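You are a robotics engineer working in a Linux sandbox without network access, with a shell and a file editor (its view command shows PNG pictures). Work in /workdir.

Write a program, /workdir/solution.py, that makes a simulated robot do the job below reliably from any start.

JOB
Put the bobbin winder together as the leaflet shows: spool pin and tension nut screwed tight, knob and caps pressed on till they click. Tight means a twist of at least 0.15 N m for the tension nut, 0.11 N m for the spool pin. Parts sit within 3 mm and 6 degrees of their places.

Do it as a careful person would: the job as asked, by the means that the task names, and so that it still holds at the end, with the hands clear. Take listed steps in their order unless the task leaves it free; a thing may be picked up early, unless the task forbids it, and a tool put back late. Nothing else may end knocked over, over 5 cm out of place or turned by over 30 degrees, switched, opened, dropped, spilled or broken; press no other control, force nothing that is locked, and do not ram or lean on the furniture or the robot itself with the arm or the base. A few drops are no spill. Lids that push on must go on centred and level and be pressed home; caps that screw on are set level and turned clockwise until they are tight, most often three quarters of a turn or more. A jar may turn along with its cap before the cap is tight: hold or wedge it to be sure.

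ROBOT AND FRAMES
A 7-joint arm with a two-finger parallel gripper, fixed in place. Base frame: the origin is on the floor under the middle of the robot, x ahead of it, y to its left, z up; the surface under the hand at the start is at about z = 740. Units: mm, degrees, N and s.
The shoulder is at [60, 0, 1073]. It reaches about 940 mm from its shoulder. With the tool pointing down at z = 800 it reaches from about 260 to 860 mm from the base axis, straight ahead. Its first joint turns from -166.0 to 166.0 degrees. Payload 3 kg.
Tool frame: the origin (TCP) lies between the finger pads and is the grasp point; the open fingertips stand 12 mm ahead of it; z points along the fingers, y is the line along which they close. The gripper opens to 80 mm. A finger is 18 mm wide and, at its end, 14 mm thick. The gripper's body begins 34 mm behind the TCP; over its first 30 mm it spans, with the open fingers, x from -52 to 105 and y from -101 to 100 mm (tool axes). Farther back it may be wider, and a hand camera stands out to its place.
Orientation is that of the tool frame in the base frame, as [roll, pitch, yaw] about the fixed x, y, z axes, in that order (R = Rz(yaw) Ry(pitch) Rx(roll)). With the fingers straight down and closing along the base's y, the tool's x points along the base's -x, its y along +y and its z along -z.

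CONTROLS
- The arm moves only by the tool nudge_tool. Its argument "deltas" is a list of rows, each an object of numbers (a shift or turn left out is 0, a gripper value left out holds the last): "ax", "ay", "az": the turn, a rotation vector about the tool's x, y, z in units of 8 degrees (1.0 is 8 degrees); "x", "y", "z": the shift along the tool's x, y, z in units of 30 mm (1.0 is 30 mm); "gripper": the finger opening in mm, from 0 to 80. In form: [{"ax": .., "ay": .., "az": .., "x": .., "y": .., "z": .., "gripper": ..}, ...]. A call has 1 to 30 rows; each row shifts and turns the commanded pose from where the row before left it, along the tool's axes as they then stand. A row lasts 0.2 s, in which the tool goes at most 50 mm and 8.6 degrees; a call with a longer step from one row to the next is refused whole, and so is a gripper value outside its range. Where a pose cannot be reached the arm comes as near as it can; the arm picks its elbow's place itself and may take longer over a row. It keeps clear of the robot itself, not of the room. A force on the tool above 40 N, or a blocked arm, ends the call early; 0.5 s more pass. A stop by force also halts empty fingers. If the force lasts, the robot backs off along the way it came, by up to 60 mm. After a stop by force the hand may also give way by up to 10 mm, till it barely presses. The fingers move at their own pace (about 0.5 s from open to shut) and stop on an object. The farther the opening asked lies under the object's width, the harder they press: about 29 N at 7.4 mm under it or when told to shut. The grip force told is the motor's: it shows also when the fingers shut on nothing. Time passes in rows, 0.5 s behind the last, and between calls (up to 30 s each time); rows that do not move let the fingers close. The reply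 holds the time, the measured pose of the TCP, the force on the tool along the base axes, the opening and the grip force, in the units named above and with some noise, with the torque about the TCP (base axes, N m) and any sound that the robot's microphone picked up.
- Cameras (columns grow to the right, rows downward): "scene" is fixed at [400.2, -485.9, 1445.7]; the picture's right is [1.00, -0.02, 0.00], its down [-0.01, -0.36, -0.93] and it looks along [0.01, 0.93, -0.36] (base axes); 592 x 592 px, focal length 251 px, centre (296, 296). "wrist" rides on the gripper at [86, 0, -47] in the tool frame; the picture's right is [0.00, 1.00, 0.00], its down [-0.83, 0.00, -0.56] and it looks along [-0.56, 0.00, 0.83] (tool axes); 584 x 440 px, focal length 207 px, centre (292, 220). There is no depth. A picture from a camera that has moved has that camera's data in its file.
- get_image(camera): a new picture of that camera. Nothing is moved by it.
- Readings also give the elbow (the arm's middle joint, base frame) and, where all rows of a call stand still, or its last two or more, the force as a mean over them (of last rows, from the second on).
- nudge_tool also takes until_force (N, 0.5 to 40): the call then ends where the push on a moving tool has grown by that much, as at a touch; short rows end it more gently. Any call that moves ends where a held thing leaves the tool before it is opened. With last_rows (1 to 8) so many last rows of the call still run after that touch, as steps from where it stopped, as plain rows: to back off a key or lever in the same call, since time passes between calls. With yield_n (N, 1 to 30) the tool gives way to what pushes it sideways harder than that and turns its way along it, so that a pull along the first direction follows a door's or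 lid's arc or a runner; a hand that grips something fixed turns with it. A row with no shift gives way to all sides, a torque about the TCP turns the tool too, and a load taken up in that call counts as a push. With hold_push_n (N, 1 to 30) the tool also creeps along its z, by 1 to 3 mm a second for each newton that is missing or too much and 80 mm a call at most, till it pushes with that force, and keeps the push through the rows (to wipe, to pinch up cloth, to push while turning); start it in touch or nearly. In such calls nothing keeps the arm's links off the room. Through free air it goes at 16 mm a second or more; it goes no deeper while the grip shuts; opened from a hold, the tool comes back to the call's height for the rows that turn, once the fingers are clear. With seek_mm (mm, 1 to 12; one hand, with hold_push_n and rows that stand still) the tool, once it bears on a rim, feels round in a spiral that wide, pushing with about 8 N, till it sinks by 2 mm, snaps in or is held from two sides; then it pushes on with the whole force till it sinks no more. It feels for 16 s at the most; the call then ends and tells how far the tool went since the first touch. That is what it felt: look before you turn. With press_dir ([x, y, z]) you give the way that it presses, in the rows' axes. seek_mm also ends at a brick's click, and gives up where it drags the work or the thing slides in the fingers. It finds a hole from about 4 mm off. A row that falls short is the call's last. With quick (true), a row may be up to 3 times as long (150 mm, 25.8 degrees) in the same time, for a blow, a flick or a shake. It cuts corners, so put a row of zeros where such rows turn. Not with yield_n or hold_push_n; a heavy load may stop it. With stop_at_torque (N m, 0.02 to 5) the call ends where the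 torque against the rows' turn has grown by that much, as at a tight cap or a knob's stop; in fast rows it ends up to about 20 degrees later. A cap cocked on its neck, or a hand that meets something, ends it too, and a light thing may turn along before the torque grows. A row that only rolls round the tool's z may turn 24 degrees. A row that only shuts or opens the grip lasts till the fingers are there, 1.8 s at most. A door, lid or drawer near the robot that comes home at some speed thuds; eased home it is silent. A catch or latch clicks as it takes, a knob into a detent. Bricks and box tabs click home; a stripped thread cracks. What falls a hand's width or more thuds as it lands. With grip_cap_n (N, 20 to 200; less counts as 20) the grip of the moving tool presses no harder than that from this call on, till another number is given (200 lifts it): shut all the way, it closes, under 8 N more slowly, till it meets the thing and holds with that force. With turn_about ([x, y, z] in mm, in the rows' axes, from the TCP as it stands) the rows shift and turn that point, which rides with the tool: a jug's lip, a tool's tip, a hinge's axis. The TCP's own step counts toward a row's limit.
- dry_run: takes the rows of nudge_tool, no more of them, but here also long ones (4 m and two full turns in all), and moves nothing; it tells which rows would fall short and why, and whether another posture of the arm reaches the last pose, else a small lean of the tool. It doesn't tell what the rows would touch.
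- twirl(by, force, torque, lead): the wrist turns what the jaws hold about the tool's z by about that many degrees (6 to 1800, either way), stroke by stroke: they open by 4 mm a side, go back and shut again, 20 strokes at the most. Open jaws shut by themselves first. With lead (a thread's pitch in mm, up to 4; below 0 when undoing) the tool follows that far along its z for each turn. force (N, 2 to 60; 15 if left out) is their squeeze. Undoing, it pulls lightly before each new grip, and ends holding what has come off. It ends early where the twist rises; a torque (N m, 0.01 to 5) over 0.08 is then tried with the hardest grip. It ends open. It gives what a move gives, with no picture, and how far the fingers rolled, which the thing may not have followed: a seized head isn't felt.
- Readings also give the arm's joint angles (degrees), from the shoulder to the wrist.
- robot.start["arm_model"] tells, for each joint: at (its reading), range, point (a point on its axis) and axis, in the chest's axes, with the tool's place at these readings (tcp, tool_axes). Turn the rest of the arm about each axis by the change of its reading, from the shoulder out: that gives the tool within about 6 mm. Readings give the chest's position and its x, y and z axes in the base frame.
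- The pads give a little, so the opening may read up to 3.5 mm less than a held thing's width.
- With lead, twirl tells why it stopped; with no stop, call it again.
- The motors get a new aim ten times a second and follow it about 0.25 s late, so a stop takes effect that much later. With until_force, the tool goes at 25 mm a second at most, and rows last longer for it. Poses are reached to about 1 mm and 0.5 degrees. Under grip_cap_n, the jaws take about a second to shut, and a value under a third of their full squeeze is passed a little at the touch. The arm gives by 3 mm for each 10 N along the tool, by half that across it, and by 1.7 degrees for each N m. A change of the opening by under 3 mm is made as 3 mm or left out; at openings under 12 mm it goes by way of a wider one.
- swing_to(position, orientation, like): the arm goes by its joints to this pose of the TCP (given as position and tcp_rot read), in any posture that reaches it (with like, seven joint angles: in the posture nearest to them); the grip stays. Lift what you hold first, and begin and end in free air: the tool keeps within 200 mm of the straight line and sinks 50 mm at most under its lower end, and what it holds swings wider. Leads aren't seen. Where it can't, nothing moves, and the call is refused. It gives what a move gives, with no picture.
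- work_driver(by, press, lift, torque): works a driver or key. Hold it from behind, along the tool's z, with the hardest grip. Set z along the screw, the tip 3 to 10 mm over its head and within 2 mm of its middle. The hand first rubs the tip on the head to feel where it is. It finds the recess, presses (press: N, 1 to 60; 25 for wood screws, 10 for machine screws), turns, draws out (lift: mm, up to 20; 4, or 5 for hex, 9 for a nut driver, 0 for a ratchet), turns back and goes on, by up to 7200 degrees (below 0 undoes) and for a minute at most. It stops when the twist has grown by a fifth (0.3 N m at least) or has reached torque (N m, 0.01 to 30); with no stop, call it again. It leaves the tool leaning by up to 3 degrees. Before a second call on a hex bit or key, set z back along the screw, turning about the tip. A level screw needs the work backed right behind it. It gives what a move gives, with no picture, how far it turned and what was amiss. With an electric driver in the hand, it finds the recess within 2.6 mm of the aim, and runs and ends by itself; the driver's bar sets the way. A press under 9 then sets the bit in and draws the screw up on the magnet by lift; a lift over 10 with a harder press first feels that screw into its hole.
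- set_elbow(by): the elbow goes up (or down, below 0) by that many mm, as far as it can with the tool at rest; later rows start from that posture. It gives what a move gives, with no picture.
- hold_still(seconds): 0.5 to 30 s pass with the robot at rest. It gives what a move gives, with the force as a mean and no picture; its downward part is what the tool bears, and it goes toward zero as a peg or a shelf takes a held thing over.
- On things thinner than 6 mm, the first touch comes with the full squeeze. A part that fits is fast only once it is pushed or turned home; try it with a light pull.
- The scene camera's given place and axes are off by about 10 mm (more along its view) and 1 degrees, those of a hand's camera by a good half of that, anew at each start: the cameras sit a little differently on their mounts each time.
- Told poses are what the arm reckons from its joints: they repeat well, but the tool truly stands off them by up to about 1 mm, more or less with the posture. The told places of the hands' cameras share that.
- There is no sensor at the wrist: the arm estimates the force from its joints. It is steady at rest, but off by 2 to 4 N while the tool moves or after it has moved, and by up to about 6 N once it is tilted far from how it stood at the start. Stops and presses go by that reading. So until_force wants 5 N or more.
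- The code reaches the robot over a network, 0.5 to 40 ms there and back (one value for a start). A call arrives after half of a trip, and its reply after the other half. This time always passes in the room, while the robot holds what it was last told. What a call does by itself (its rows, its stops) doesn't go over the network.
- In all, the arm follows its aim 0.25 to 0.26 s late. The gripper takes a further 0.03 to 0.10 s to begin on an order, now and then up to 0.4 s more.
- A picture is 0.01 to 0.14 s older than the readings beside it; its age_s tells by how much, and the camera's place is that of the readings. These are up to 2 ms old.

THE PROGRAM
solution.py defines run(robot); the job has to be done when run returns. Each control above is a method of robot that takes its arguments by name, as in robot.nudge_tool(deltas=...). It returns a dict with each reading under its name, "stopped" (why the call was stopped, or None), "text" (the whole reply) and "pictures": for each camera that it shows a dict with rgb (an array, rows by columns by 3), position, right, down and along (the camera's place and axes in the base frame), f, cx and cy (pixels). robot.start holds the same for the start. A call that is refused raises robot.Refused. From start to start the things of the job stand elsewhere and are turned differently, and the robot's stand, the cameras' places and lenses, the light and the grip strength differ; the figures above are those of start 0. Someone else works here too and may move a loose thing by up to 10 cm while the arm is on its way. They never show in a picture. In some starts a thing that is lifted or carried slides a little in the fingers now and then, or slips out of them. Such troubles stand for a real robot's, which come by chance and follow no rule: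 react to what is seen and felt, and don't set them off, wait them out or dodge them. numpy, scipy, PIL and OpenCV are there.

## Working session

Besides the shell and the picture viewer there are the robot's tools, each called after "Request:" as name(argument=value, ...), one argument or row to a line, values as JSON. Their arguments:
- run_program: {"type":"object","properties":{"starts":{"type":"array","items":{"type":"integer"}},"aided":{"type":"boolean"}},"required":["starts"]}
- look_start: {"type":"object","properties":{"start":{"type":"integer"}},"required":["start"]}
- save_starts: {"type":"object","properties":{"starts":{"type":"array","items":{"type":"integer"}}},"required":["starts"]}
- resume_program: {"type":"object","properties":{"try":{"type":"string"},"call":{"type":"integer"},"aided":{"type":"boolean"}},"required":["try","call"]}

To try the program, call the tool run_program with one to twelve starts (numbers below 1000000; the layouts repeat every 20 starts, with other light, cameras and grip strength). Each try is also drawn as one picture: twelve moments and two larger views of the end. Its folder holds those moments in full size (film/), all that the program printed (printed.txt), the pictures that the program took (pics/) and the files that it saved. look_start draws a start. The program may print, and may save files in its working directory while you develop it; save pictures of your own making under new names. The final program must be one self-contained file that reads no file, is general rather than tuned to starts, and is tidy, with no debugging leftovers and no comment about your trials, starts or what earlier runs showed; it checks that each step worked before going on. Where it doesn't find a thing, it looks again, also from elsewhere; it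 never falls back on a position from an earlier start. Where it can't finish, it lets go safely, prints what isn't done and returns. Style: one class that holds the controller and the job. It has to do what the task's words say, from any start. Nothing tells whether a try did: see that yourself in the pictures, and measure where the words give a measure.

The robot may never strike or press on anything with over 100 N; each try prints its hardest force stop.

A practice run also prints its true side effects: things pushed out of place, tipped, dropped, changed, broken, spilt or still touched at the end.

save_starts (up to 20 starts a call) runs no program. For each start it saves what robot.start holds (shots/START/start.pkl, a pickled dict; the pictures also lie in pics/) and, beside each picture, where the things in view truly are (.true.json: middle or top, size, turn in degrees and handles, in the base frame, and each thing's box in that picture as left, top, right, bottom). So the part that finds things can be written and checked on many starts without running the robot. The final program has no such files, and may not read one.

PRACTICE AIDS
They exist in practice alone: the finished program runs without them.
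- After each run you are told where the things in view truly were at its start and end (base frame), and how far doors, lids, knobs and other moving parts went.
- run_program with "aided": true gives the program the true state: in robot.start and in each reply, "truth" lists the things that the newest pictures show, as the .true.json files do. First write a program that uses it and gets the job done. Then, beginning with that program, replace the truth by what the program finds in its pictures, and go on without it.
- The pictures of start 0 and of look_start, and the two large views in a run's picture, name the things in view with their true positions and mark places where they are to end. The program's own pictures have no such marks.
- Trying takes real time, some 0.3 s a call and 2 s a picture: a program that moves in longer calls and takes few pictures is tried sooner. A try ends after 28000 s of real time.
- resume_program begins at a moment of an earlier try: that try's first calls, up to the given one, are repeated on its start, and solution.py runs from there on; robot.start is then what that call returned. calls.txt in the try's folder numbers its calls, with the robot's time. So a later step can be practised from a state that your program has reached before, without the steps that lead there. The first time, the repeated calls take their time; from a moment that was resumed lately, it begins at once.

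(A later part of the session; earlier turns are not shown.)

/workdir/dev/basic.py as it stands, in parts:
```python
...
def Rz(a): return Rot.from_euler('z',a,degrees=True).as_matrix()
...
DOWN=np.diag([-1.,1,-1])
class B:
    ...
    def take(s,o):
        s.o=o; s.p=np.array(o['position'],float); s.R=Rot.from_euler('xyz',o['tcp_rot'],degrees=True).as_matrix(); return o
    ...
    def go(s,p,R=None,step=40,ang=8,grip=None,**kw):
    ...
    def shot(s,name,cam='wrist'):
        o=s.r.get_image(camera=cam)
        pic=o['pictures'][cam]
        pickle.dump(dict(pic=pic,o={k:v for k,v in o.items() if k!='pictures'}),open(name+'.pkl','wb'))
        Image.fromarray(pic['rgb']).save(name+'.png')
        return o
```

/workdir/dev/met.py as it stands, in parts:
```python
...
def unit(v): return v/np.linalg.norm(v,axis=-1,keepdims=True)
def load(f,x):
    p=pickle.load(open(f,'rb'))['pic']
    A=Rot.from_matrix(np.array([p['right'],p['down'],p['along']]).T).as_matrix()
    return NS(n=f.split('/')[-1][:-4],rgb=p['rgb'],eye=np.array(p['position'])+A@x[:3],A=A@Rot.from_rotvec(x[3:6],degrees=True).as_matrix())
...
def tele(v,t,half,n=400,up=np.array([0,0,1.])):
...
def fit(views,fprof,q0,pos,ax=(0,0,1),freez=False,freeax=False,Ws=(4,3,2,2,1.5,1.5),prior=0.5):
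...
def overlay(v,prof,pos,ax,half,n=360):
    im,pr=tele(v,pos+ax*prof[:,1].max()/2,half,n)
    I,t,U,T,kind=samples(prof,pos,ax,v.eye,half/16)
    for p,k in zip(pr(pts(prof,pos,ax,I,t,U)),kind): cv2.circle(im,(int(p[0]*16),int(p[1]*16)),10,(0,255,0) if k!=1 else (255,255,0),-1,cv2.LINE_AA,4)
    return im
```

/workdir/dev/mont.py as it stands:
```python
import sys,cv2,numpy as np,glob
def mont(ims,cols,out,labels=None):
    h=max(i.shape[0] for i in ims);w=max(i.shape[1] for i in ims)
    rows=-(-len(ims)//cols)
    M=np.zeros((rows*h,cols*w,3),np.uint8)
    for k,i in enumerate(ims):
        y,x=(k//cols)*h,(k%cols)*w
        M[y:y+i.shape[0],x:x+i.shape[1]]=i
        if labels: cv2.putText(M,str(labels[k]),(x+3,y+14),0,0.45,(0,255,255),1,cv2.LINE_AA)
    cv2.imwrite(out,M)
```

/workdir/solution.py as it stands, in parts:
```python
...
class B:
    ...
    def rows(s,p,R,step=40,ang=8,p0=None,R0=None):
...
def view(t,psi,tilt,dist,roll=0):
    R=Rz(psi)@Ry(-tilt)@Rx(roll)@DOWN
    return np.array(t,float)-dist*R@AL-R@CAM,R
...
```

View /workdir/v/m1.png

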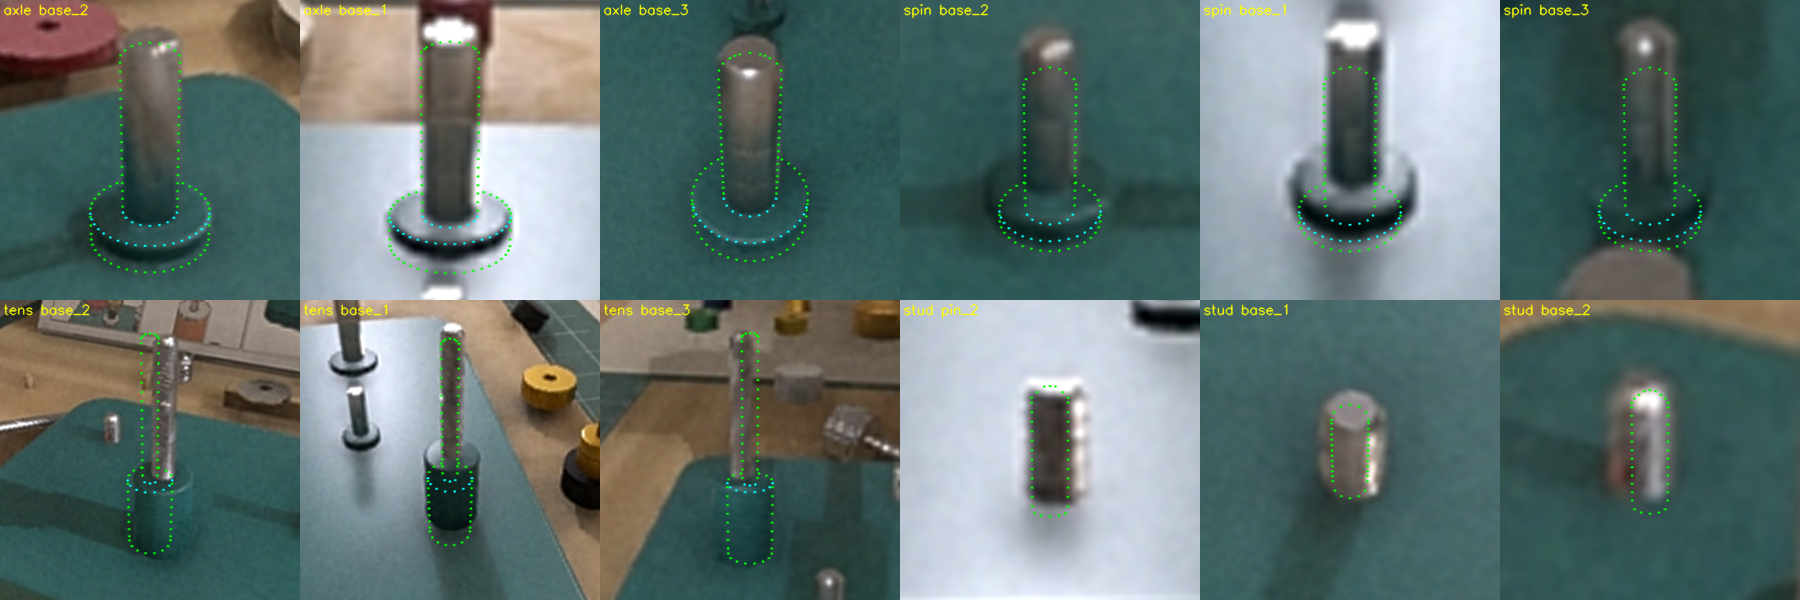

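View /workdir/v/m2.png

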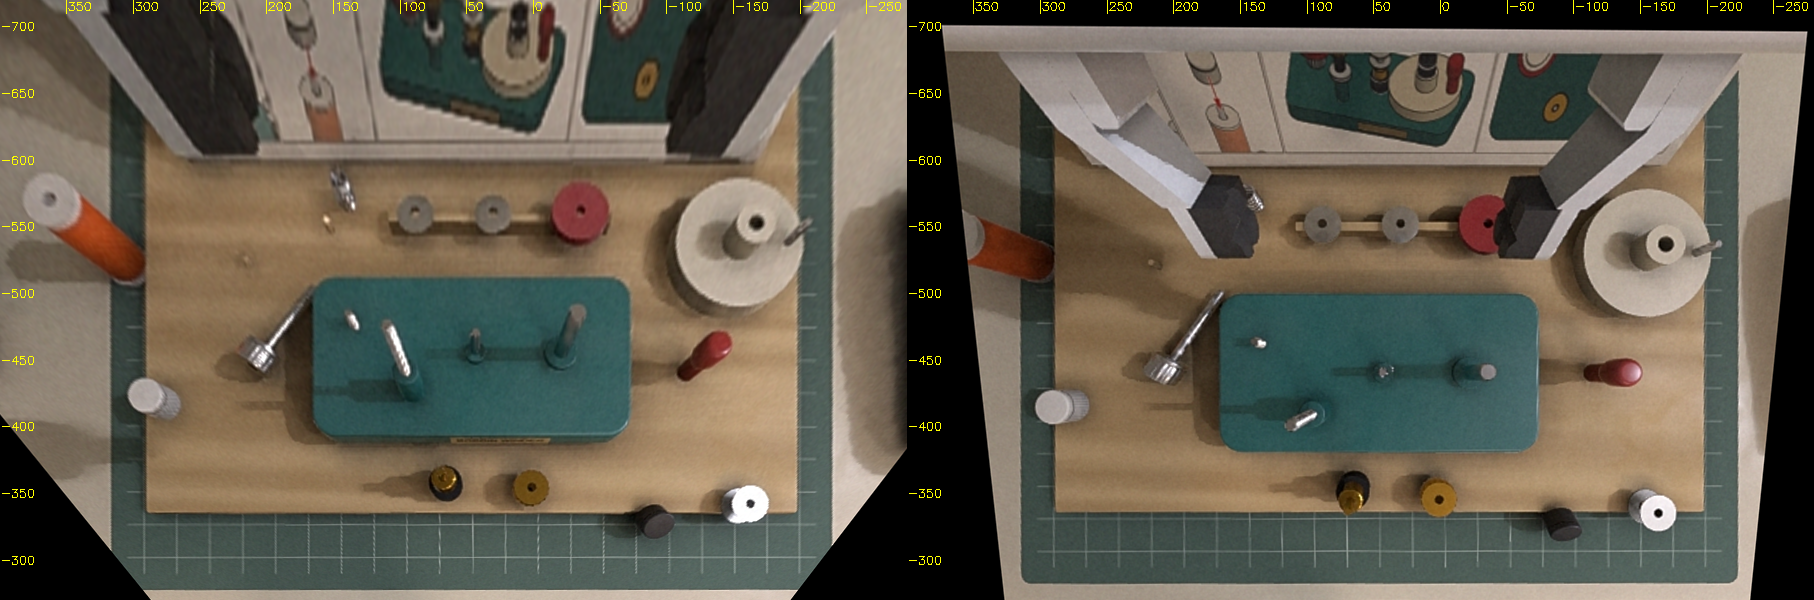

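```bash
cd /workdir; cat > dev/met2.py <<'E'
from met import *
x=np.load('v/mount16.npy')
V={v.n:v for v in [load(f,x) for f in glob.glob('runs/004_start16/*.pkl')]}
A=lambda *a:np.array(a,float)
def post(r): return lambda R,h,H,c:A((0,0),(R,0),(R,h),(r,h),(r,H-c),(r-c,H),(0,H))
B=['base_2','base_1','base_3','base_0']
Z=767.2
J={
'axle':(post(5),[11,3,37,1],(440.5,-14.1,Z),B+['felt_0','discs_0','cal_05'],26),
'spin':(post(3),[6.5,3,22,1],(440.5,43,Z),B+['discs_0','spindle_0','cal_05'],16),
'tens':(post(3),[8,22,62,1],(415.5,86,Z),B+['spindle_0','cal_05','pin_0'],40),
'stud':(lambda H,c:A((0,0),(3,0),(3,H-c),(3-c,H),(0,H)),[11,.7],(460.5,126,Z),['pin_2','base_1','base_2','pin_0','base_0','pin_1'],14),
}
ims=[];lab=[]
for k,(f,q,pos,vs,half) in J.items():
    vs=[V[n] for n in vs]
    p,a,q=fit(vs,f,q,pos,Ws=(2,2,1.5,1.5))
    print(k,p,q)
    for v in vs[:3]: ims.append(overlay(v,f(*q),p,a,half,300)); lab.append(k+' '+v.n)
f=lambda h,R,c,H,b,c2:A((0,3),(b,0),(R-c,0),(R,c),(R,h-c),(R-c,h),(3,h),(3,H-c2),(3-c2,H),(0,H))
vs=[V[n] for n in('pin_0','pin_1','pin_2')]
ax=unit(A(np.cos(np.radians(-31)),np.sin(np.radians(-31)),-.14))
q=[19,10.8,1.5,76,3.2,.8]
p,a,q=fit(vs,f,q,A(468.4,182,755.3)-38*ax,ax,True,True,Ws=(8,6,4,3,2,2,1.5,1.5));print('pin',p,a,q)
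for v in vs: ims.append(overlay(v,f(*q),p,a,45,300)); lab.append(v.n)
vs=[V[n] for n in('hcap_1','hcap_0','bobbin_1')]
f=lambda R,H,c:A((0,0),(R,0),(R,H-c),(R-.29*c,H-.29*c),(R-c,H),(0,H))
ax=A(-.574,0,.819)
p,a,q=fit(vs,f,[11,14,1.5],A(328.4,-89,751)-7*ax,ax,True,True,Ws=(6,4,3,2,2,1.5,1.5));print('hcap',p,a,q)
for v in vs: ims.append(overlay(v,f(*q),p,a,18,300)); lab.append(v.n)
mont(ims,6,'v/m1.png',lab)
im1=tele(V['base_2'],A(390,140,760),32,450)[0];im2=tele(V['base_1'],A(480,150,760),32,450)[0];im3=tele(V['spindle_1'],A(386,20,760),32,450)[0];im4=tele(V['pin_2'],A(440,150,760),32,450)[0]
cv2.imwrite('v/m1.png',np.vstack([cv2.imread('v/m1.png'),np.hstack([im1,im2,im3,im4])]))
E
python3 dev/met2.py
```

```text
axle [440.45 -14.12 767.2 ] [10.79  3.76 37.81  0.89]
spin [440.37  43.13 767.2 ] [ 6.58  3.92 22.26  1.18]
tens [415.37  85.92 767.2 ] [ 7.91 23.4  62.2   1.67]
stud [460.33 126.09 767.2 ] [10.67  0.82]
pin [436.27 201.18 760.06] [ 0.85 -0.51 -0.14] [16.37 10.91  1.13 75.24  3.24  0.2 ]
hcap [332.22 -88.7  744.91] [-0.57  0.01  0.82] [10.84 14.49  2.32]
```

View /workdir/v/m1.png

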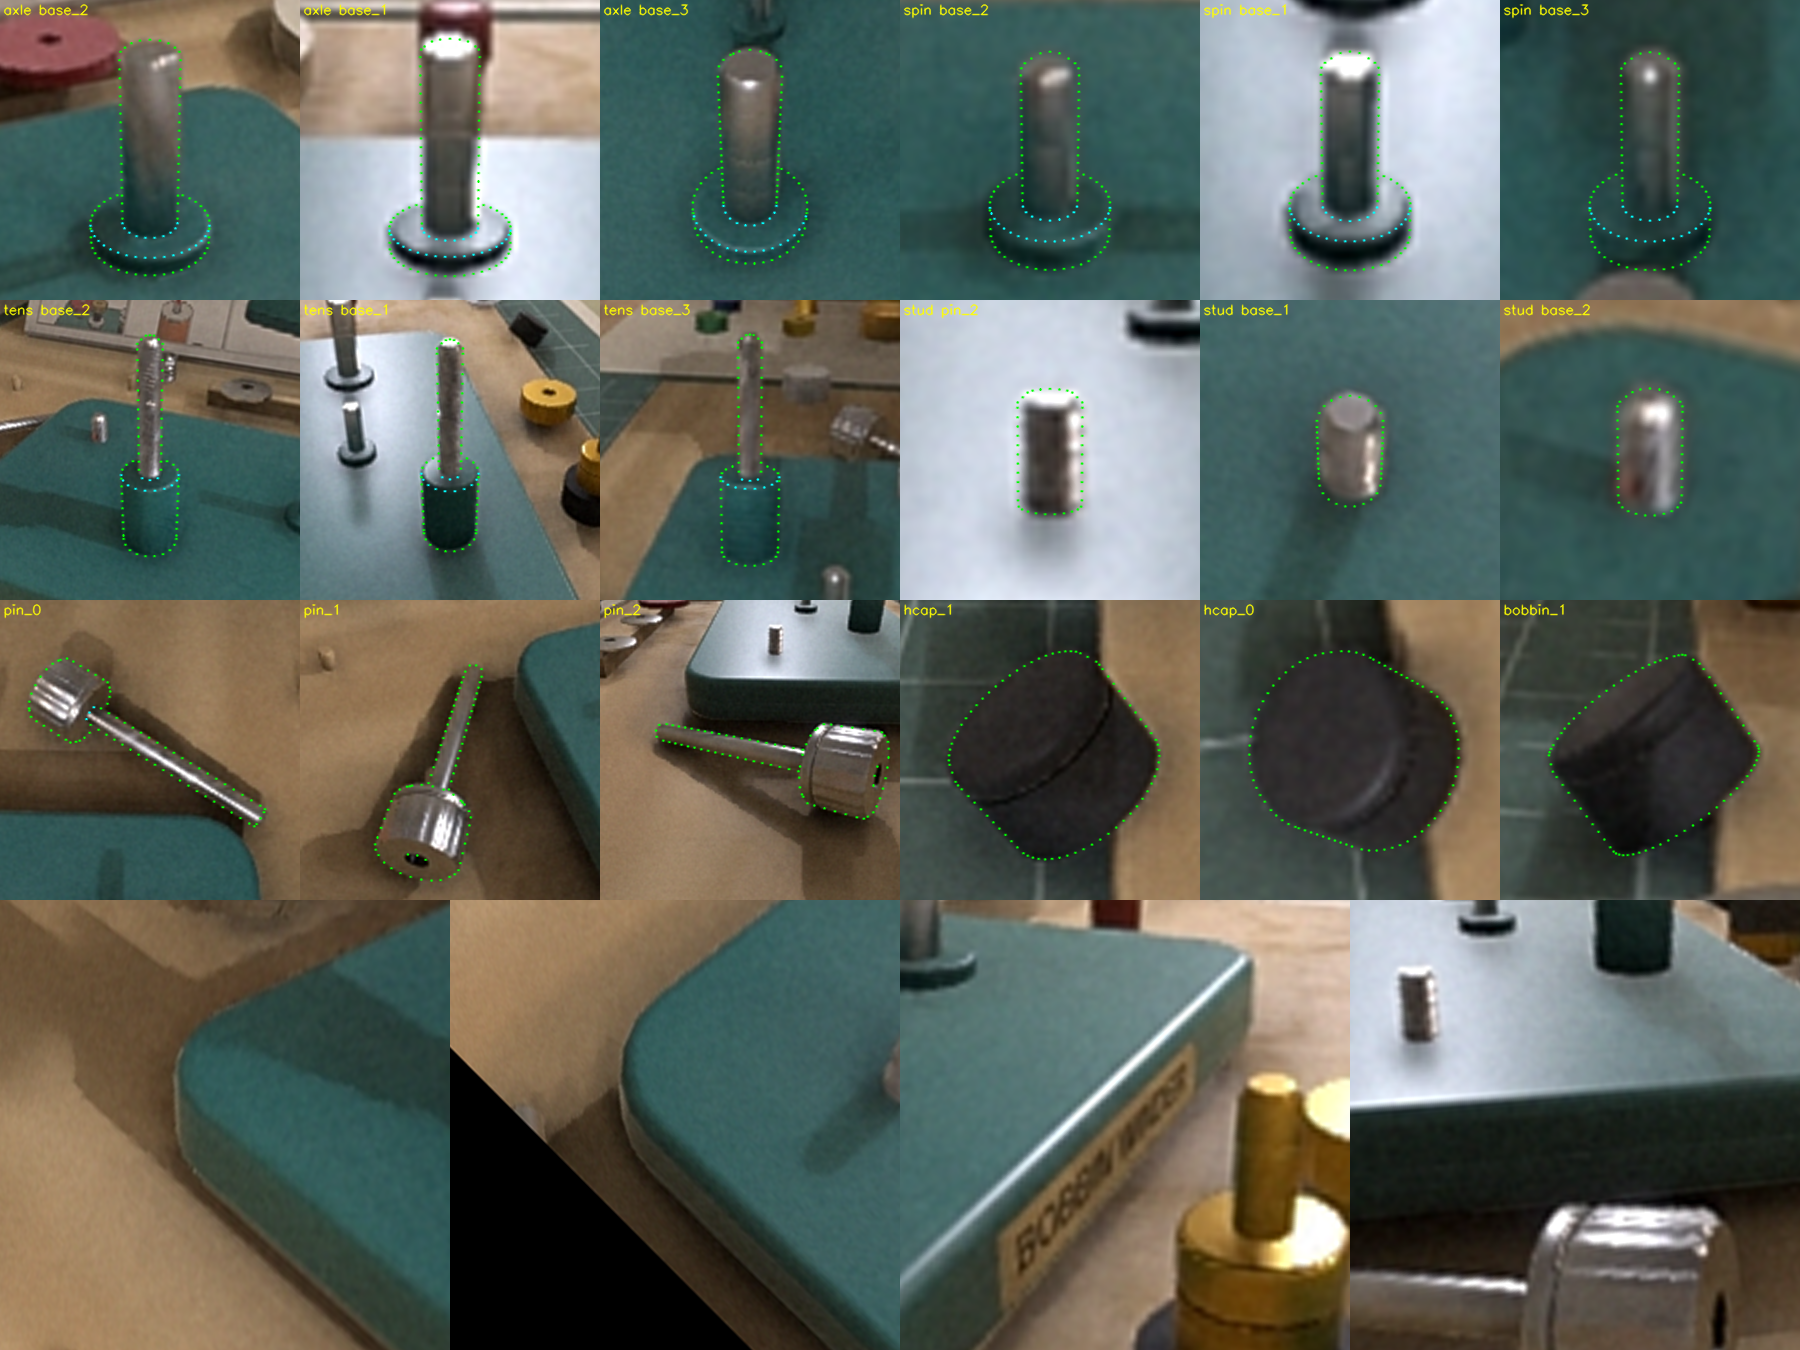

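```bash
cd /workdir; cat dev/basic.py > solution.py; cat >> solution.py <<'E'
def run(robot):
    b=B(robot)
    s=robot.start['pictures']['scene']
    print(s['position'],s['along'],s['down'])
    c=np.array(s['position'])
    al=np.array(s['along']); al[2]=0; al/=np.linalg.norm(al)
    yaw=np.degrees(np.arctan2(al[1],al[0]))
    p=c+al*330+[0,0,-70]
    b.go([450,0,1200],DOWN)
    for k,(psi,g) in enumerate([(yaw-90,80),(yaw-180,40),(yaw,0),(yaw+90,20)]):
        b.go(p,Rz(yaw-90)@DOWN)
        b.go(p,Rz(psi)@DOWN,grip=g)
        b.take(robot.hold_still(seconds=1))
        b.shot(f'hand_{k}','scene'); pickle.dump((b.p,b.R),open(f'hand_{k}.pose','wb'))
    b.go([480,45,1000],DOWN)
    for g in(80,60,40,26,13,6,0):
        b.take(robot.nudge_tool(deltas=[dict(gripper=g)])); print(g,b.o['width'],b.o['gripper_force'],b.o['clock'])
        b.take(robot.hold_still(seconds=0.5)); print(g,b.o['width'],b.o['gripper_force'],b.o['clock'])
        b.shot(f'open_{g}')
    # do rows start from the aim or from the measured pose?
    for i in range(6):
        b.take(robot.nudge_tool(deltas=[dict(x=0.01)])); print(b.o['position'],b.o['tcp_rot'],b.o['contact_force'],b.o['wrist_torque'],b.o['clock'])
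    for i in range(6):
        b.take(robot.nudge_tool(deltas=[dict(x=0.0)])); print(b.o['position'],b.o['tcp_rot'],b.o['contact_force'],b.o['wrist_torque'],b.o['clock'])
    print(robot.dry_run(deltas=[dict(x=-20.0)]))
    print(robot.dry_run(deltas=[dict(az=-20.0)]))
    print(robot.dry_run(deltas=[dict(az=3.0),dict(ay=3.0)]))
E
```

```text
(no output)
```

Request:
run_program(
  starts=[16],
)

```text
start 16: the program ran to its end; ended at 58 s after 54 calls; force stops 0; side effects: none; picture: runs/005_start16/film.png
truly, at the start (base frame, mm): drive wheel middle [525.0, -145.0, 761.0], turned -90.0 degrees; winder spindle middle [355.0, 64.0, 768.0], turned -141.0 degrees; steel bobbin middle [340.0, -154.0, 753.0], turned -112.0 degrees; tension disc middle [545.0, 85.0, 760.0], turned -90.0 degrees; tension disc middle [545.0, 30.0, 760.0], turned -90.0 degrees; tension spring middle [566.0, 138.0, 755.0], turned 134.0 degrees; spool felt middle [544.0, -31.0, 760.0], turned -90.0 degrees; orange spool middle [526.0, 309.0, 762.0], turned 106.0 degrees; hub cap middle [328.0, -90.0, 752.0], turned 25.0 degrees; crank knob middle [440.0, -115.0, 764.0], turned 90.0 degrees; tension nut middle [351.0, 3.0, 755.0], turned -171.0 degrees; spool pin middle [468.0, 181.0, 756.0], turned -31.0 degrees; spool cap middle [416.0, 275.0, 755.0], turned 154.0 degrees; winder base middle [440.0, 45.0, 789.0], turned -90.0 degrees; winder leaflet middle [689.0, 45.0, 881.0], turned -90.0 degrees; work board middle [565.0, 45.0, 749.0], turned -90.0 degrees
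truly, at the end (base frame, mm): drive wheel middle [525.0, -145.0, 761.0], turned -90.0 degrees; winder spindle middle [355.0, 64.0, 768.0], turned -141.0 degrees; steel bobbin middle [340.0, -154.0, 753.0], turned -112.0 degrees; tension disc middle [545.0, 85.0, 760.0], turned -90.0 degrees; tension disc middle [545.0, 30.0, 760.0], turned -90.0 degrees; tension spring middle [566.0, 138.0, 755.0], turned 134.0 degrees; spool felt middle [544.0, -31.0, 760.0], turned -90.0 degrees; orange spool middle [526.0, 309.0, 762.0], turned 106.0 degrees; hub cap middle [328.0, -90.0, 752.0], turned 25.0 degrees; crank knob middle [440.0, -115.0, 764.0], turned 90.0 degrees; tension nut middle [351.0, 3.0, 755.0], turned -171.0 degrees; spool pin middle [468.0, 181.0, 756.0], turned -31.0 degrees; spool cap middle [416.0, 275.0, 755.0], turned 154.0 degrees; winder base middle [440.0, 45.0, 789.0], turned -90.0 degrees; winder leaflet middle [689.0, 45.0, 881.0], turned -90.0 degrees; work board middle [565.0, 45.0, 749.0], turned -90.0 degrees
1.03 -0.1 ] [-0.03 -0.2  -0.17] None 10.3 [-28.3, -43.1, -4.7, 111.5, -3.4, 111.2, 65.0] []
go [ 266.5 -161.5 1370.7] err [-0.13 -0.23  0.3 ] [-0.13 -0.18  0.23] None 15.0 [2.2, -47.2, -17.5, 110.7, -14.2, 114.3, -8.2] []
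go [ 266.5 -161.5 1370.7] err [-0.13  0.07 -0.1 ] [-0.16  0.32 -0.07] None 17.9 [34.4, -56.9, -26.0, 108.4, -25.9, 123.2, -77.3] []
go [ 266.5 -161.5 1370.7] err [0.27 0.07 0.2 ] [ 0.38 -0.15  0.03] None 22.6 [1.6, -46.9, -17.5, 110.5, -13.5, 114.4, -8.5] []
go [ 266.5 -161.5 1370.7] err [ 0.07  0.47 -0.1 ] [-0.04 -0.3   0.03] None 27.7 [66.8, -70.7, -24.8, 105.1, -36.4, 137.6, -142.8] []
go [ 480.   45. 1000.] err [ 0.9 -1.2 -0.5] [ 0.   0.2 -0.2] None 34.5 [38.8, -18.7, -32.9, 147.0, -13.1, 49.8, 16.1] []
80 80.1 0.1 35.6
80 80.1 0.1 36.6
60 60.1 0.1 37.8
60 60.1 0.1 38.8
40 40.0 0.0 39.9
40 40.0 0.0 40.9
26 26.0 0.0 42.0
26 26.0 0.1 43.0
13 13.0 0.1 44.1
13 13.0 0.1 45.1
6 5.9 0.0 46.3
6 5.9 0.0 47.3
0 0.0 19.7 48.4
0 0.0 19.6 49.5
[480.3, 43.4, 999.6] [-179.6, -0.2, 179.8] [0.6, 0.3, 0.0] [-0.12, -0.01, 0.11] 50.4
[480.3, 43.4, 999.6] [-179.6, -0.2, 179.8] [0.6, 0.1, 0.0] [-0.11, -0.01, 0.11] 51.1
[479.1, 43.7, 999.6] [-179.6, -0.2, 179.8] [1.2, -0.2, -0.1] [-0.02, 0.09, 0.08] 51.8
[479.1, 43.7, 999.6] [-179.6, -0.2, 179.8] [1.2, 0.0, -0.2] [-0.04, 0.08, 0.07] 52.5
[479.1, 43.7, 999.6] [-179.6, -0.2, 179.8] [1.2, -0.1, 0.0] [-0.02, 0.08, 0.08] 53.2
[477.8, 43.7, 999.7] [-179.6, -0.2, 179.8] [1.0, 0.0, 0.4] [0.01, 0.02, 0.08] 54.0
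[477.8, 43.7, 999.6] [-179.6, -0.2, 179.8] [1.2, -0.1, 0.2] [0.02, 0.03, 0.06] 54.7
[477.8, 43.7, 999.6] [-179.6, -0.2, 179.8] [1.2, -0.1, 0.3] [0.03, 0.04, 0.07] 55.4
[477.8, 43.7, 999.6] [-179.6, -0.2, 179.8] [1.1, -0.1, 0.2] [0.01, 0.03, 0.07] 56.1
[477.8, 43.7, 999.6] [-179.6, -0.2, 179.8] [1.1, -0.1, 0.3] [0.02, 0.03, 0.07] 56.8
[477.8, 43.7, 999.6] [-179.6, -0.2, 179.8] [1.2, -0.1, 0.2] [0.02, 0.04, 0.07] 57.5
[477.8, 43.7, 999.6] [-179.6, -0.2, 179.8] [1.2, -0.1, 0.2] [0.02, 0.04, 0.07] 58.2
{'stopped': None, 'text': 'would fall short: row 1 (row 1: the arm is stretched; short by 225.0 mm and 0.0 degrees; no clear posture reaches the last pose from here)', 'would fall short': 'row 1 (row 1: the arm is stretched; short by 225.0 mm and 0.0 degrees; no clear posture reaches the last pose from here)', 'pictures': {}}
{'stopped': None, 'text': 'every row is in reach', 'every row is in reach': '', 'pictures': {}}
{'stopped': None, 'text': 'every row is in reach', 'every row is in reach': '', 'pictures': {}}
```

```bash
cd /workdir; cat > dev/hand.py <<'E'
from met import *
ims=[]
for k in range(4):
    p=pickle.load(open(f'runs/005_start16/hand_{k}.pkl','rb'))['pic']
    P,R=pickle.load(open(f'runs/005_start16/hand_{k}.pose','rb'))
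    A=np.array([p['right'],p['down'],p['along']]).T
    h=0 if k%2==0 else 1
    a=np.arange(-150,150,.7);z=np.arange(-330,40,.7)
    Q=P+a[None,:,None]*R[:,h]+z[:,None,None]*R[:,2]
    q=(Q-p['position'])@A; uv=(p['f']*q[...,:2]/q[...,2:]+[p['cx']-.5,p['cy']-.5]).astype(np.float32)
    im=cv2.remap(p['rgb'][...,::-1],uv[...,0],uv[...,1],cv2.INTER_CUBIC)
    for t in range(-300,40,50):
        for s in range(-100,150,50): cv2.drawMarker(im,(int((s+150)/.7),int((t+330)/.7)),(0,255,255),0,5)
    ims.append(im); print(R.T@(p['position']-P))
mont(ims,4,'v/m1.png',['x','y','x','y'])
ims=[cv2.resize(cv2.imread(f'runs/005_start16/open_{g}.png')[270:,:][::-1,::-1],None,fx=1.45,fy=1.45,interpolation=cv2.INTER_CUBIC) for g in(80,40,13,0)]
mont(ims,2,'v/m2.png')
a,b=cv2.imread('v/m1.png'),cv2.imread('v/m2.png')
w=min(a.shape[1],b.shape[1]);cv2.imwrite('v/m1.png',np.vstack([a[:,:w],b[:,:w]]))
E
python3 dev/hand.py
```

```text
[  -0.14 -330.67  -68.45]
[-329.06    0.33  -69.9 ]
[330.04  -0.78 -69.06]
[  1.12 330.29 -70.2 ]
```

View /workdir/v/m1.png

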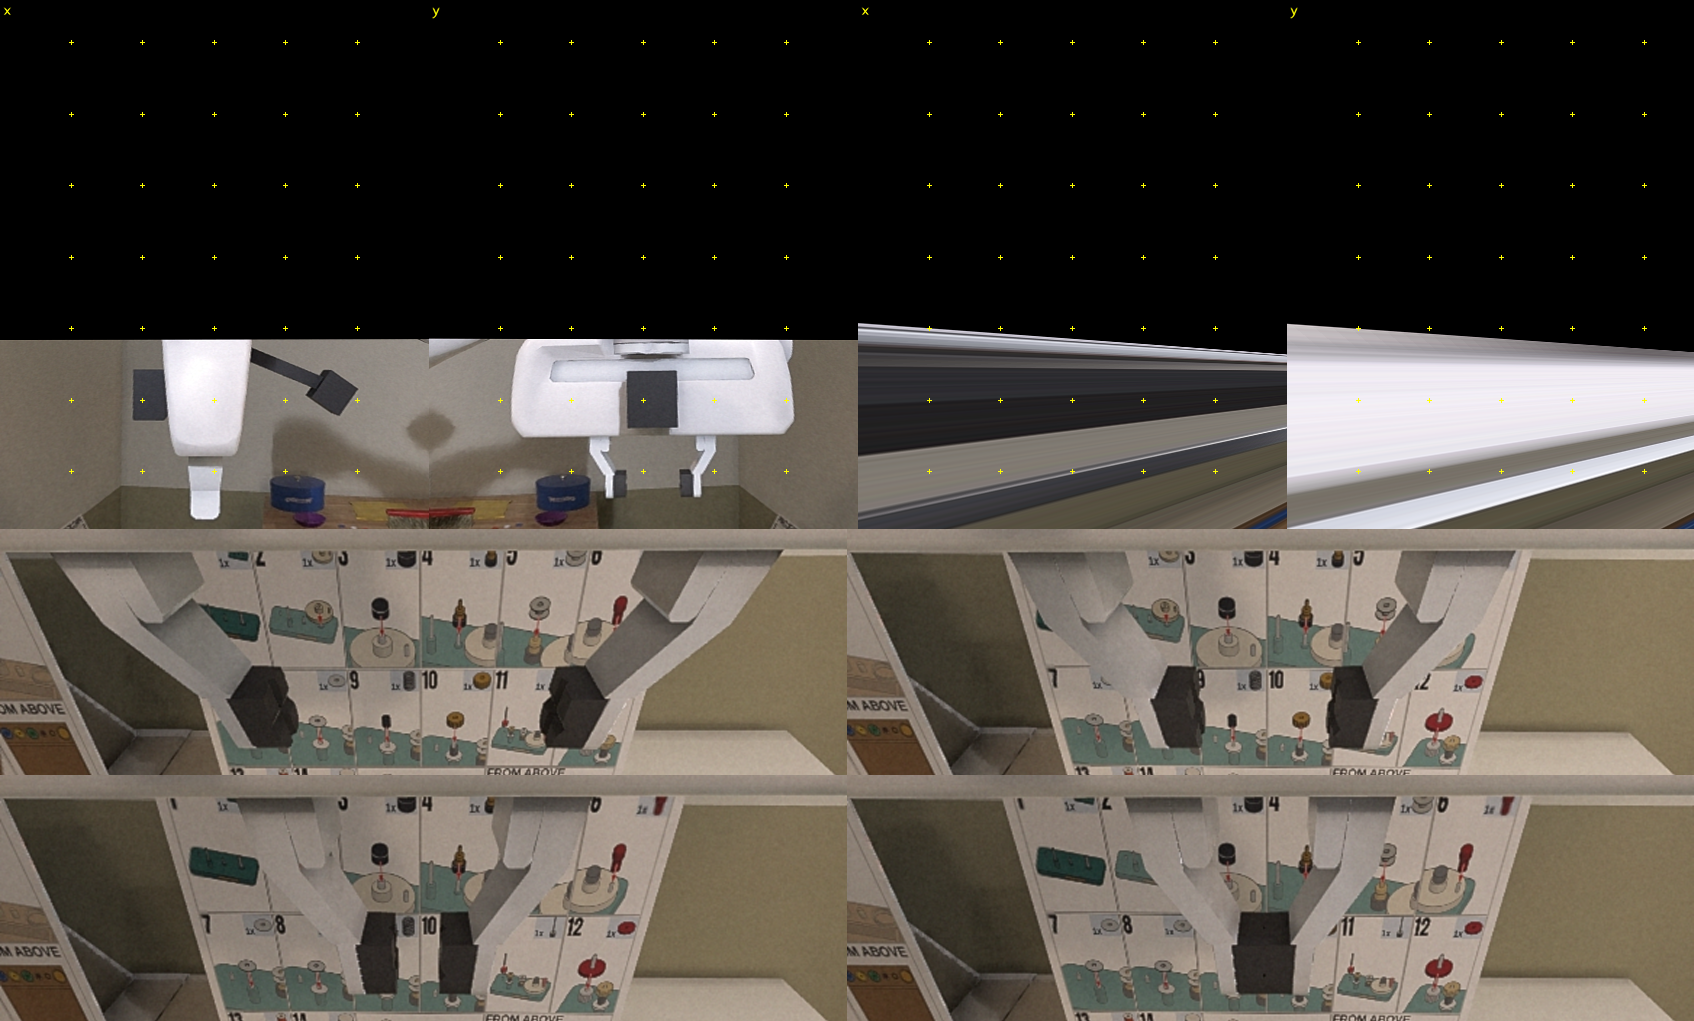

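```bash
cd /workdir
mkdir -p src; cat > src/a_geom.py <<'E'
"""Assembles the bobbin winder in the leaflet's order, guided by the wrist camera and by touch."""
from types import SimpleNamespace

import cv2
import numpy as np
from scipy.optimize import least_squares
from scipy.spatial.transform import Rotation

# ---------------------------------------------------------------------------- geometry

UP = np.array([0.0, 0.0, 1.0])
DOWN = np.diag([-1.0, 1.0, -1.0])


def vec(*values):
    return np.array(values, float)


def unit(v):
    return v / np.maximum(np.linalg.norm(v, axis=-1, keepdims=True), 1e-9)


def turn(axis, degrees):
    return Rotation.from_rotvec(unit(np.asarray(axis, float)) * degrees, degrees=True).as_matrix()


def heading(v):
    return np.degrees(np.arctan2(v[1], v[0]))


def wrap(degrees):
    return (degrees + 180.0) % 360.0 - 180.0


def angle_between(a, b):
    return np.degrees(np.arccos(np.clip(a @ b, -1.0, 1.0)))


def hand_axes(yaw, lean=0.0):
    """Tool axes with the camera facing along yaw; a positive lean swings the fingertips that way."""
    return turn(UP, yaw) @ turn((0, -1, 0), lean) @ DOWN


def grid(*axes):
    return np.stack(np.meshgrid(*axes, indexing="ij"), -1)


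def project(view, points):
    """Pixel coordinates of points; what lies behind the camera lands far outside the picture."""
    q = (points - view.eye) @ view.axes
    pixels = view.f * q[..., :2] / np.maximum(q[..., 2:], 1.0) + view.centre
    return np.where(q[..., 2:] > 1.0, pixels, -1e4)


def sample(image, pixels, method=cv2.INTER_LINEAR):
    """Image values at an array of pixel coordinates; zero outside the picture."""
    flat = pixels.reshape(-1, 2).astype(np.float32)
    count = len(flat)
    padded = np.pad(flat, ((0, 1024 - count % 1024), (0, 0))).reshape(-1, 1024, 2)
    values = cv2.remap(image, padded, None, method)
    return values.reshape(-1, *image.shape[2:])[:count].reshape(*pixels.shape[:-1], *image.shape[2:])


def step(x, low, high):
    """Rises from 0 at low to 1 at high."""
    return np.clip((x - low) / (high - low), 0.0, 1.0)
E
cat > dev/kit0.py <<'E'
exec(open('src/a_geom.py').read())
import pickle,json,time
from mont import mont
def mk(p):
    return SimpleNamespace(eye=np.array(p['position']),axes=np.array([p['right'],p['down'],p['along']]).T,f=p['f'],centre=vec(p['cx'],p['cy'])-.5,rgb=p['rgb'])
def find(view,cell=5.0):
    ground=grid(np.arange(-400,950,cell),np.arange(-950,950,cell),[764.])[:,:,0]
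    px=project(view,ground)
    log=np.log(cv2.GaussianBlur(view.rgb.astype(np.float32),(0,0),1)+8)
    log-=np.median((log-log[...,1:2]).reshape(-1,3),0)
    c=sample(log,px)
    teal=step(c[...,1]-c[...,0],.3,.5).astype(np.float32)
    wood=step(c[...,0]-c[...,2],.05,.2).astype(np.float32)
    best=(0,)
    k=grid(*[np.arange(-36,37)*cell]*2)
    for yaw in range(0,180,5):
        u,v=np.moveaxis(abs(k@turn(UP,yaw)[:2,:2]),-1,0)
        d=np.maximum(u-110,v-55)
        a,b=(d<-2).astype(np.float32),((d>4)&(d<32)).astype(np.float32)
        s=cv2.filter2D(teal,-1,a/a.sum())*cv2.filter2D(wood,-1,b/b.sum())
        i=np.unravel_index(s.argmax(),s.shape)
        if s[i]>best[0]: best=(s[i],ground[i],yaw)
    return best
for i in range(20):
    d=pickle.load(open(f'shots/{i}/start.pkl','rb'))
    T=[t for c in('scene','wrist') for t in json.load(open(f'shots/{i}/pics/000_{c}.true.json'))['things'] if t['name']=='drive wheel'][0]
    o=np.array(T['centre'])-turn(UP,T['yaw'])@vec(190,85,0)
    t=time.time()
    print(i,[ (round(float(b[0]),2),np.round(b[1][:2]-o[:2]).tolist(),(b[2]-T['yaw']+90)%180-90) if b[0]>0 else 0 for b in [find(mk(d['pictures'][c])) for c in('scene','wrist')]],round(time.time()-t,1))
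E
python3 dev/kit0.py
```

```text
0 [(0.73, [15.0, 27.0], 0.0), (0.29, [5.0, 12.0], 0.0)] 1.4
1 [(0.65, [5.0, 2.0], 0.0), (0.34, [40.0, -13.0], -25.0)] 1.3
2 [(0.9, [-5.0, -9.0], 0.0), (0.88, [0.0, -4.0], 0.0)] 1.3
3 [(0.83, [5.0, 1.0], 0.0), (0.9, [-15.0, -4.0], 0.0)] 1.3
4 [(0.67, [-10.0, 7.0], 0.0), (0.55, [10.0, -3.0], -5.0)] 1.3
5 [(0.84, [-1.0, 1.0], 0.0), (0.31, [59.0, -59.0], 0.0)] 1.3
6 [(0.43, [1.0, -14.0], 0.0), (0.08, [56.0, -74.0], -55.0)] 1.6
7 [(0.87, [-5.0, -4.0], 0.0), (0.6, [5.0, 1.0], 0.0)] 1.4
8 [(0.62, [-15.0, 6.0], 0.0), (0.15, [55.0, -69.0], -25.0)] 1.3
9 [(0.75, [-7.0, -18.0], 0.0), (0.16, [58.0, -48.0], -45.0)] 1.3
10 [(0.86, [0.0, 2.0], 0.0), (0.62, [-5.0, -3.0], 0.0)] 1.4
11 [(0.5, [5.0, 1.0], 0.0), (0.83, [-5.0, -9.0], 0.0)] 1.4
12 [(0.8, [-5.0, 7.0], 0.0), (0.73, [0.0, 2.0], 0.0)] 1.5
13 [(0.83, [0.0, 17.0], 0.0), (0.08, [240.0, -263.0], 0.0)] 1.8
14 [(0.24, [5.0, -8.0], 0.0), (0.83, [0.0, -8.0], 0.0)] 1.3
15 [(0.63, [-36.0, -23.0], 0.0), (0.89, [-6.0, 7.0], 0.0)] 1.4
16 [(0.81, [20.0, 15.0], 0.0), (0.88, [0.0, 0.0], 0.0)] 1.8
17 [(0.55, [14.0, 7.0], 0.0), (0.47, [-1.0, 7.0], 0.0)] 1.3
18 [(0.75, [-16.0, -9.0], 0.0), (0.79, [-1.0, -4.0], 0.0)] 1.5
19 [(0.78, [-7.0, -3.0], 0.0), (0.91, [-7.0, 2.0], 0.0)] 1.4
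```

```bash
cd /workdir; cat > src/b_model.py <<'E'


# ---------------------------------------------------------------------------- the kit
# Kit frame: origin on the board under the middle of the winder's base plate,
# x along the plate (to the right when facing the leaflet), y toward the leaflet, z up.

BOARD_Z = 748.0
TABLE = -8.0
PLATE = 20.0
PLATE_HALF = vec(110, 55)
PLATE_CORNER = 14.0
PLATE_FILLET = 3.0
BOARD_BOX = (vec(-245, -105, TABLE), vec(245, 355, 0))
PLATE_BOX = (vec(-110, -55, 0), vec(110, 55, PLATE))
RAIL_BOX = (vec(-63, 101, 0), vec(102, 109, 10))
LEAFLET_FOOT = vec(0, 152.5, 4)
LEAFLET_AXES = turn((1, 0, 0), 60)
LEAFLET_SIZE = vec(420, 302)


def shape(*profile, **traits):
    """A solid of revolution. Its profile runs from bottom to top as (radius, height) pairs."""
    profile = np.array(profile, float)
    return SimpleNamespace(profile=profile, radius=profile[:, 0].max(), height=profile[:, 1].max(), **traits)


POSTS = {
    "axle": shape((0, 0), (10.9, 0), (10.9, 3.8), (5, 3.8), (5, 37), (4, 38), (0, 38), at=vec(60, 0, PLATE)),
    "spindle post": shape((0, 0), (6.5, 0), (6.5, 3.8), (3, 3.8), (3, 21), (2, 22), (0, 22), at=vec(2.8, 0, PLATE)),
    "tension post": shape((0, 0), (8, 0), (8, 23.7), (3, 23.7), (3, 61), (2, 62), (0, 62), at=vec(-40, -25, PLATE)),
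    "stud": shape((0, 0), (3, 0), (3, 9.8), (2.2, 10.5), (0, 10.5), at=vec(-80, 20, PLATE)),
}

# ---------------------------------------------------------------------------- the hand

CAMERA = vec(86, 0, -47)
FINGERTIP = 12.0


def hand_boxes(width):
    """The hand as boxes in the tool frame: rows of lowest and highest corners, the fingers first."""
    w = width / 2
    finger = [((-9, w, -6), (9, w + 14.5, FINGERTIP)),
              ((-10, w + 7, -15), (10, w + 21, -6)),
              ((-10.5, w + 11, -34), (10.5, w + 27, -15))]
    other = [((a[0], -b[1], a[2]), (b[0], -a[1], b[2])) for a, b in finger]
    body = [((-19, -101, -45), (19, 101, -34)),
            ((-32, -104, -128), (32, 104, -45)),
            ((-52, -17, -80), (-28, 17, -44)),
            ((70, -18, -82), (105, 18, -45)),
            ((30, -6, -100), (80, 6, -60)),
            ((-55, -55, -290), (55, 55, -128))]
    return np.array(finger + other + body, float)
E
cat > dev/survey0.py <<'E'
import pickle
def mk(p):
    return SimpleNamespace(eye=np.array(p['position']),axes=np.array([p['right'],p['down'],p['along']]).T,f=p['f'],centre=vec(p['cx'],p['cy'])-.5,rgb=p['rgb'])
E
sed -n '/^def find/,/return best/p' dev/kit0.py >> dev/survey0.py
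cat >> dev/survey0.py <<'E'
class W:
    def __init__(s,robot):
        s.robot=robot; s.note(robot.start); s.saved=[]
    def note(s,o):
        s.o=o; s.pos=np.array(o['position'],float); s.axes=Rotation.from_euler('xyz',o['tcp_rot'],degrees=True).as_matrix()
    def split(s,pos,axes):
        z=axes[:,2]; swing=unit(np.cross(-UP,z))*angle_between(-UP,z)
        flat=Rotation.from_rotvec(-swing,degrees=True).as_matrix()@axes
        az=heading(pos)+45
        return np.r_[pos,az+wrap(heading(-flat[:,0])-az),swing]
    def glide(s,way,speed=45):
        a=s.split(s.pos,s.axes); p0,R0=s.pos,s.axes; rows=[]
        for pos,axes in way:
            b=s.split(pos,axes); d=b-a
            n=int(max(np.linalg.norm(d[:3])/speed,(abs(d[3])+np.linalg.norm(d[4:]))/8))+1
            for t in np.arange(1,n+1)/n:
                c=a+t*d; p=c[:3]; R=Rotation.from_rotvec(c[4:],degrees=True).as_matrix()@hand_axes(c[3])
                rows.append(dict(zip(('x','y','z','ax','ay','az'),map(float,np.r_[(p-p0)@R0/30,Rotation.from_matrix(R0.T@R).as_rotvec(degrees=True)/8]))))
                p0,R0=p,R
            a=b
        rows+=[{'x':0.0}]
        while rows:
            s.note(s.robot.nudge_tool(deltas=rows[:30])); rows=rows[30:]
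        print(np.round(s.pos-pos,1),np.round(Rotation.from_matrix(s.axes@axes.T).as_rotvec(degrees=True),1),s.o['stopped'],s.o['joint angles'],s.o['elbow'])
    def snap(s,tag):
        o=s.robot.get_image(camera='wrist'); p=o['pictures']['wrist']
        s.saved.append(dict(tag=tag,pic=p,pos=s.pos,axes=s.axes,width=s.o['width'],q=s.o['joint angles'],truth=o.get('truth')))
        return mk(p)
def run(robot):
    w=W(robot)
    b=max([find(mk(robot.start['pictures'][c])) for c in('scene','wrist')],key=lambda b:b[0])
    def frame(b):
        K=turn(UP,b[2])
        if K[:,1]@b[1]<0: K=turn(UP,b[2]+180)
        return np.r_[b[1][:2],748],K
    o,K=frame(b); y0=heading(K[:,1])
    top=o+K@vec(0,0,350)
    w.glide([(np.r_[w.pos[:2],1100],w.axes),(top,hand_axes(y0)),(o+K@vec(0,0,230),hand_axes(y0))])
    b=find(w.snap('over')); print(b)
    o,K=frame(b); y0=heading(K[:,1])
    for at,yaw,lean,roll in[((0,110,200),0,22,0),((-90,110,185),-50,10,0),((-50,125,215),-90,0,0),((0,100,235),0,-20,0),((50,125,215),90,0,0),((90,110,185),50,10,0),((0,110,160),0,0,0)]:
        w.glide([(o+K@vec(*at),hand_axes(y0+yaw,lean))]); w.snap('cal')
    for at in[(120,70),(240,70),(240,-50),(120,-50),(0,-50),(-120,-50),(-240,-50),(-240,70),(-120,70),(0,70)]:
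        w.glide([(o+K@vec(*at,150),hand_axes(y0))]); w.snap('survey')
    pickle.dump(dict(o=o,K=K,views=w.saved,start={k:v for k,v in robot.start.items() if k!='pictures'}),open('survey.pkl','wb'))
E
cat src/a_geom.py src/b_model.py dev/survey0.py > solution.py
```

```text
(no output)
```

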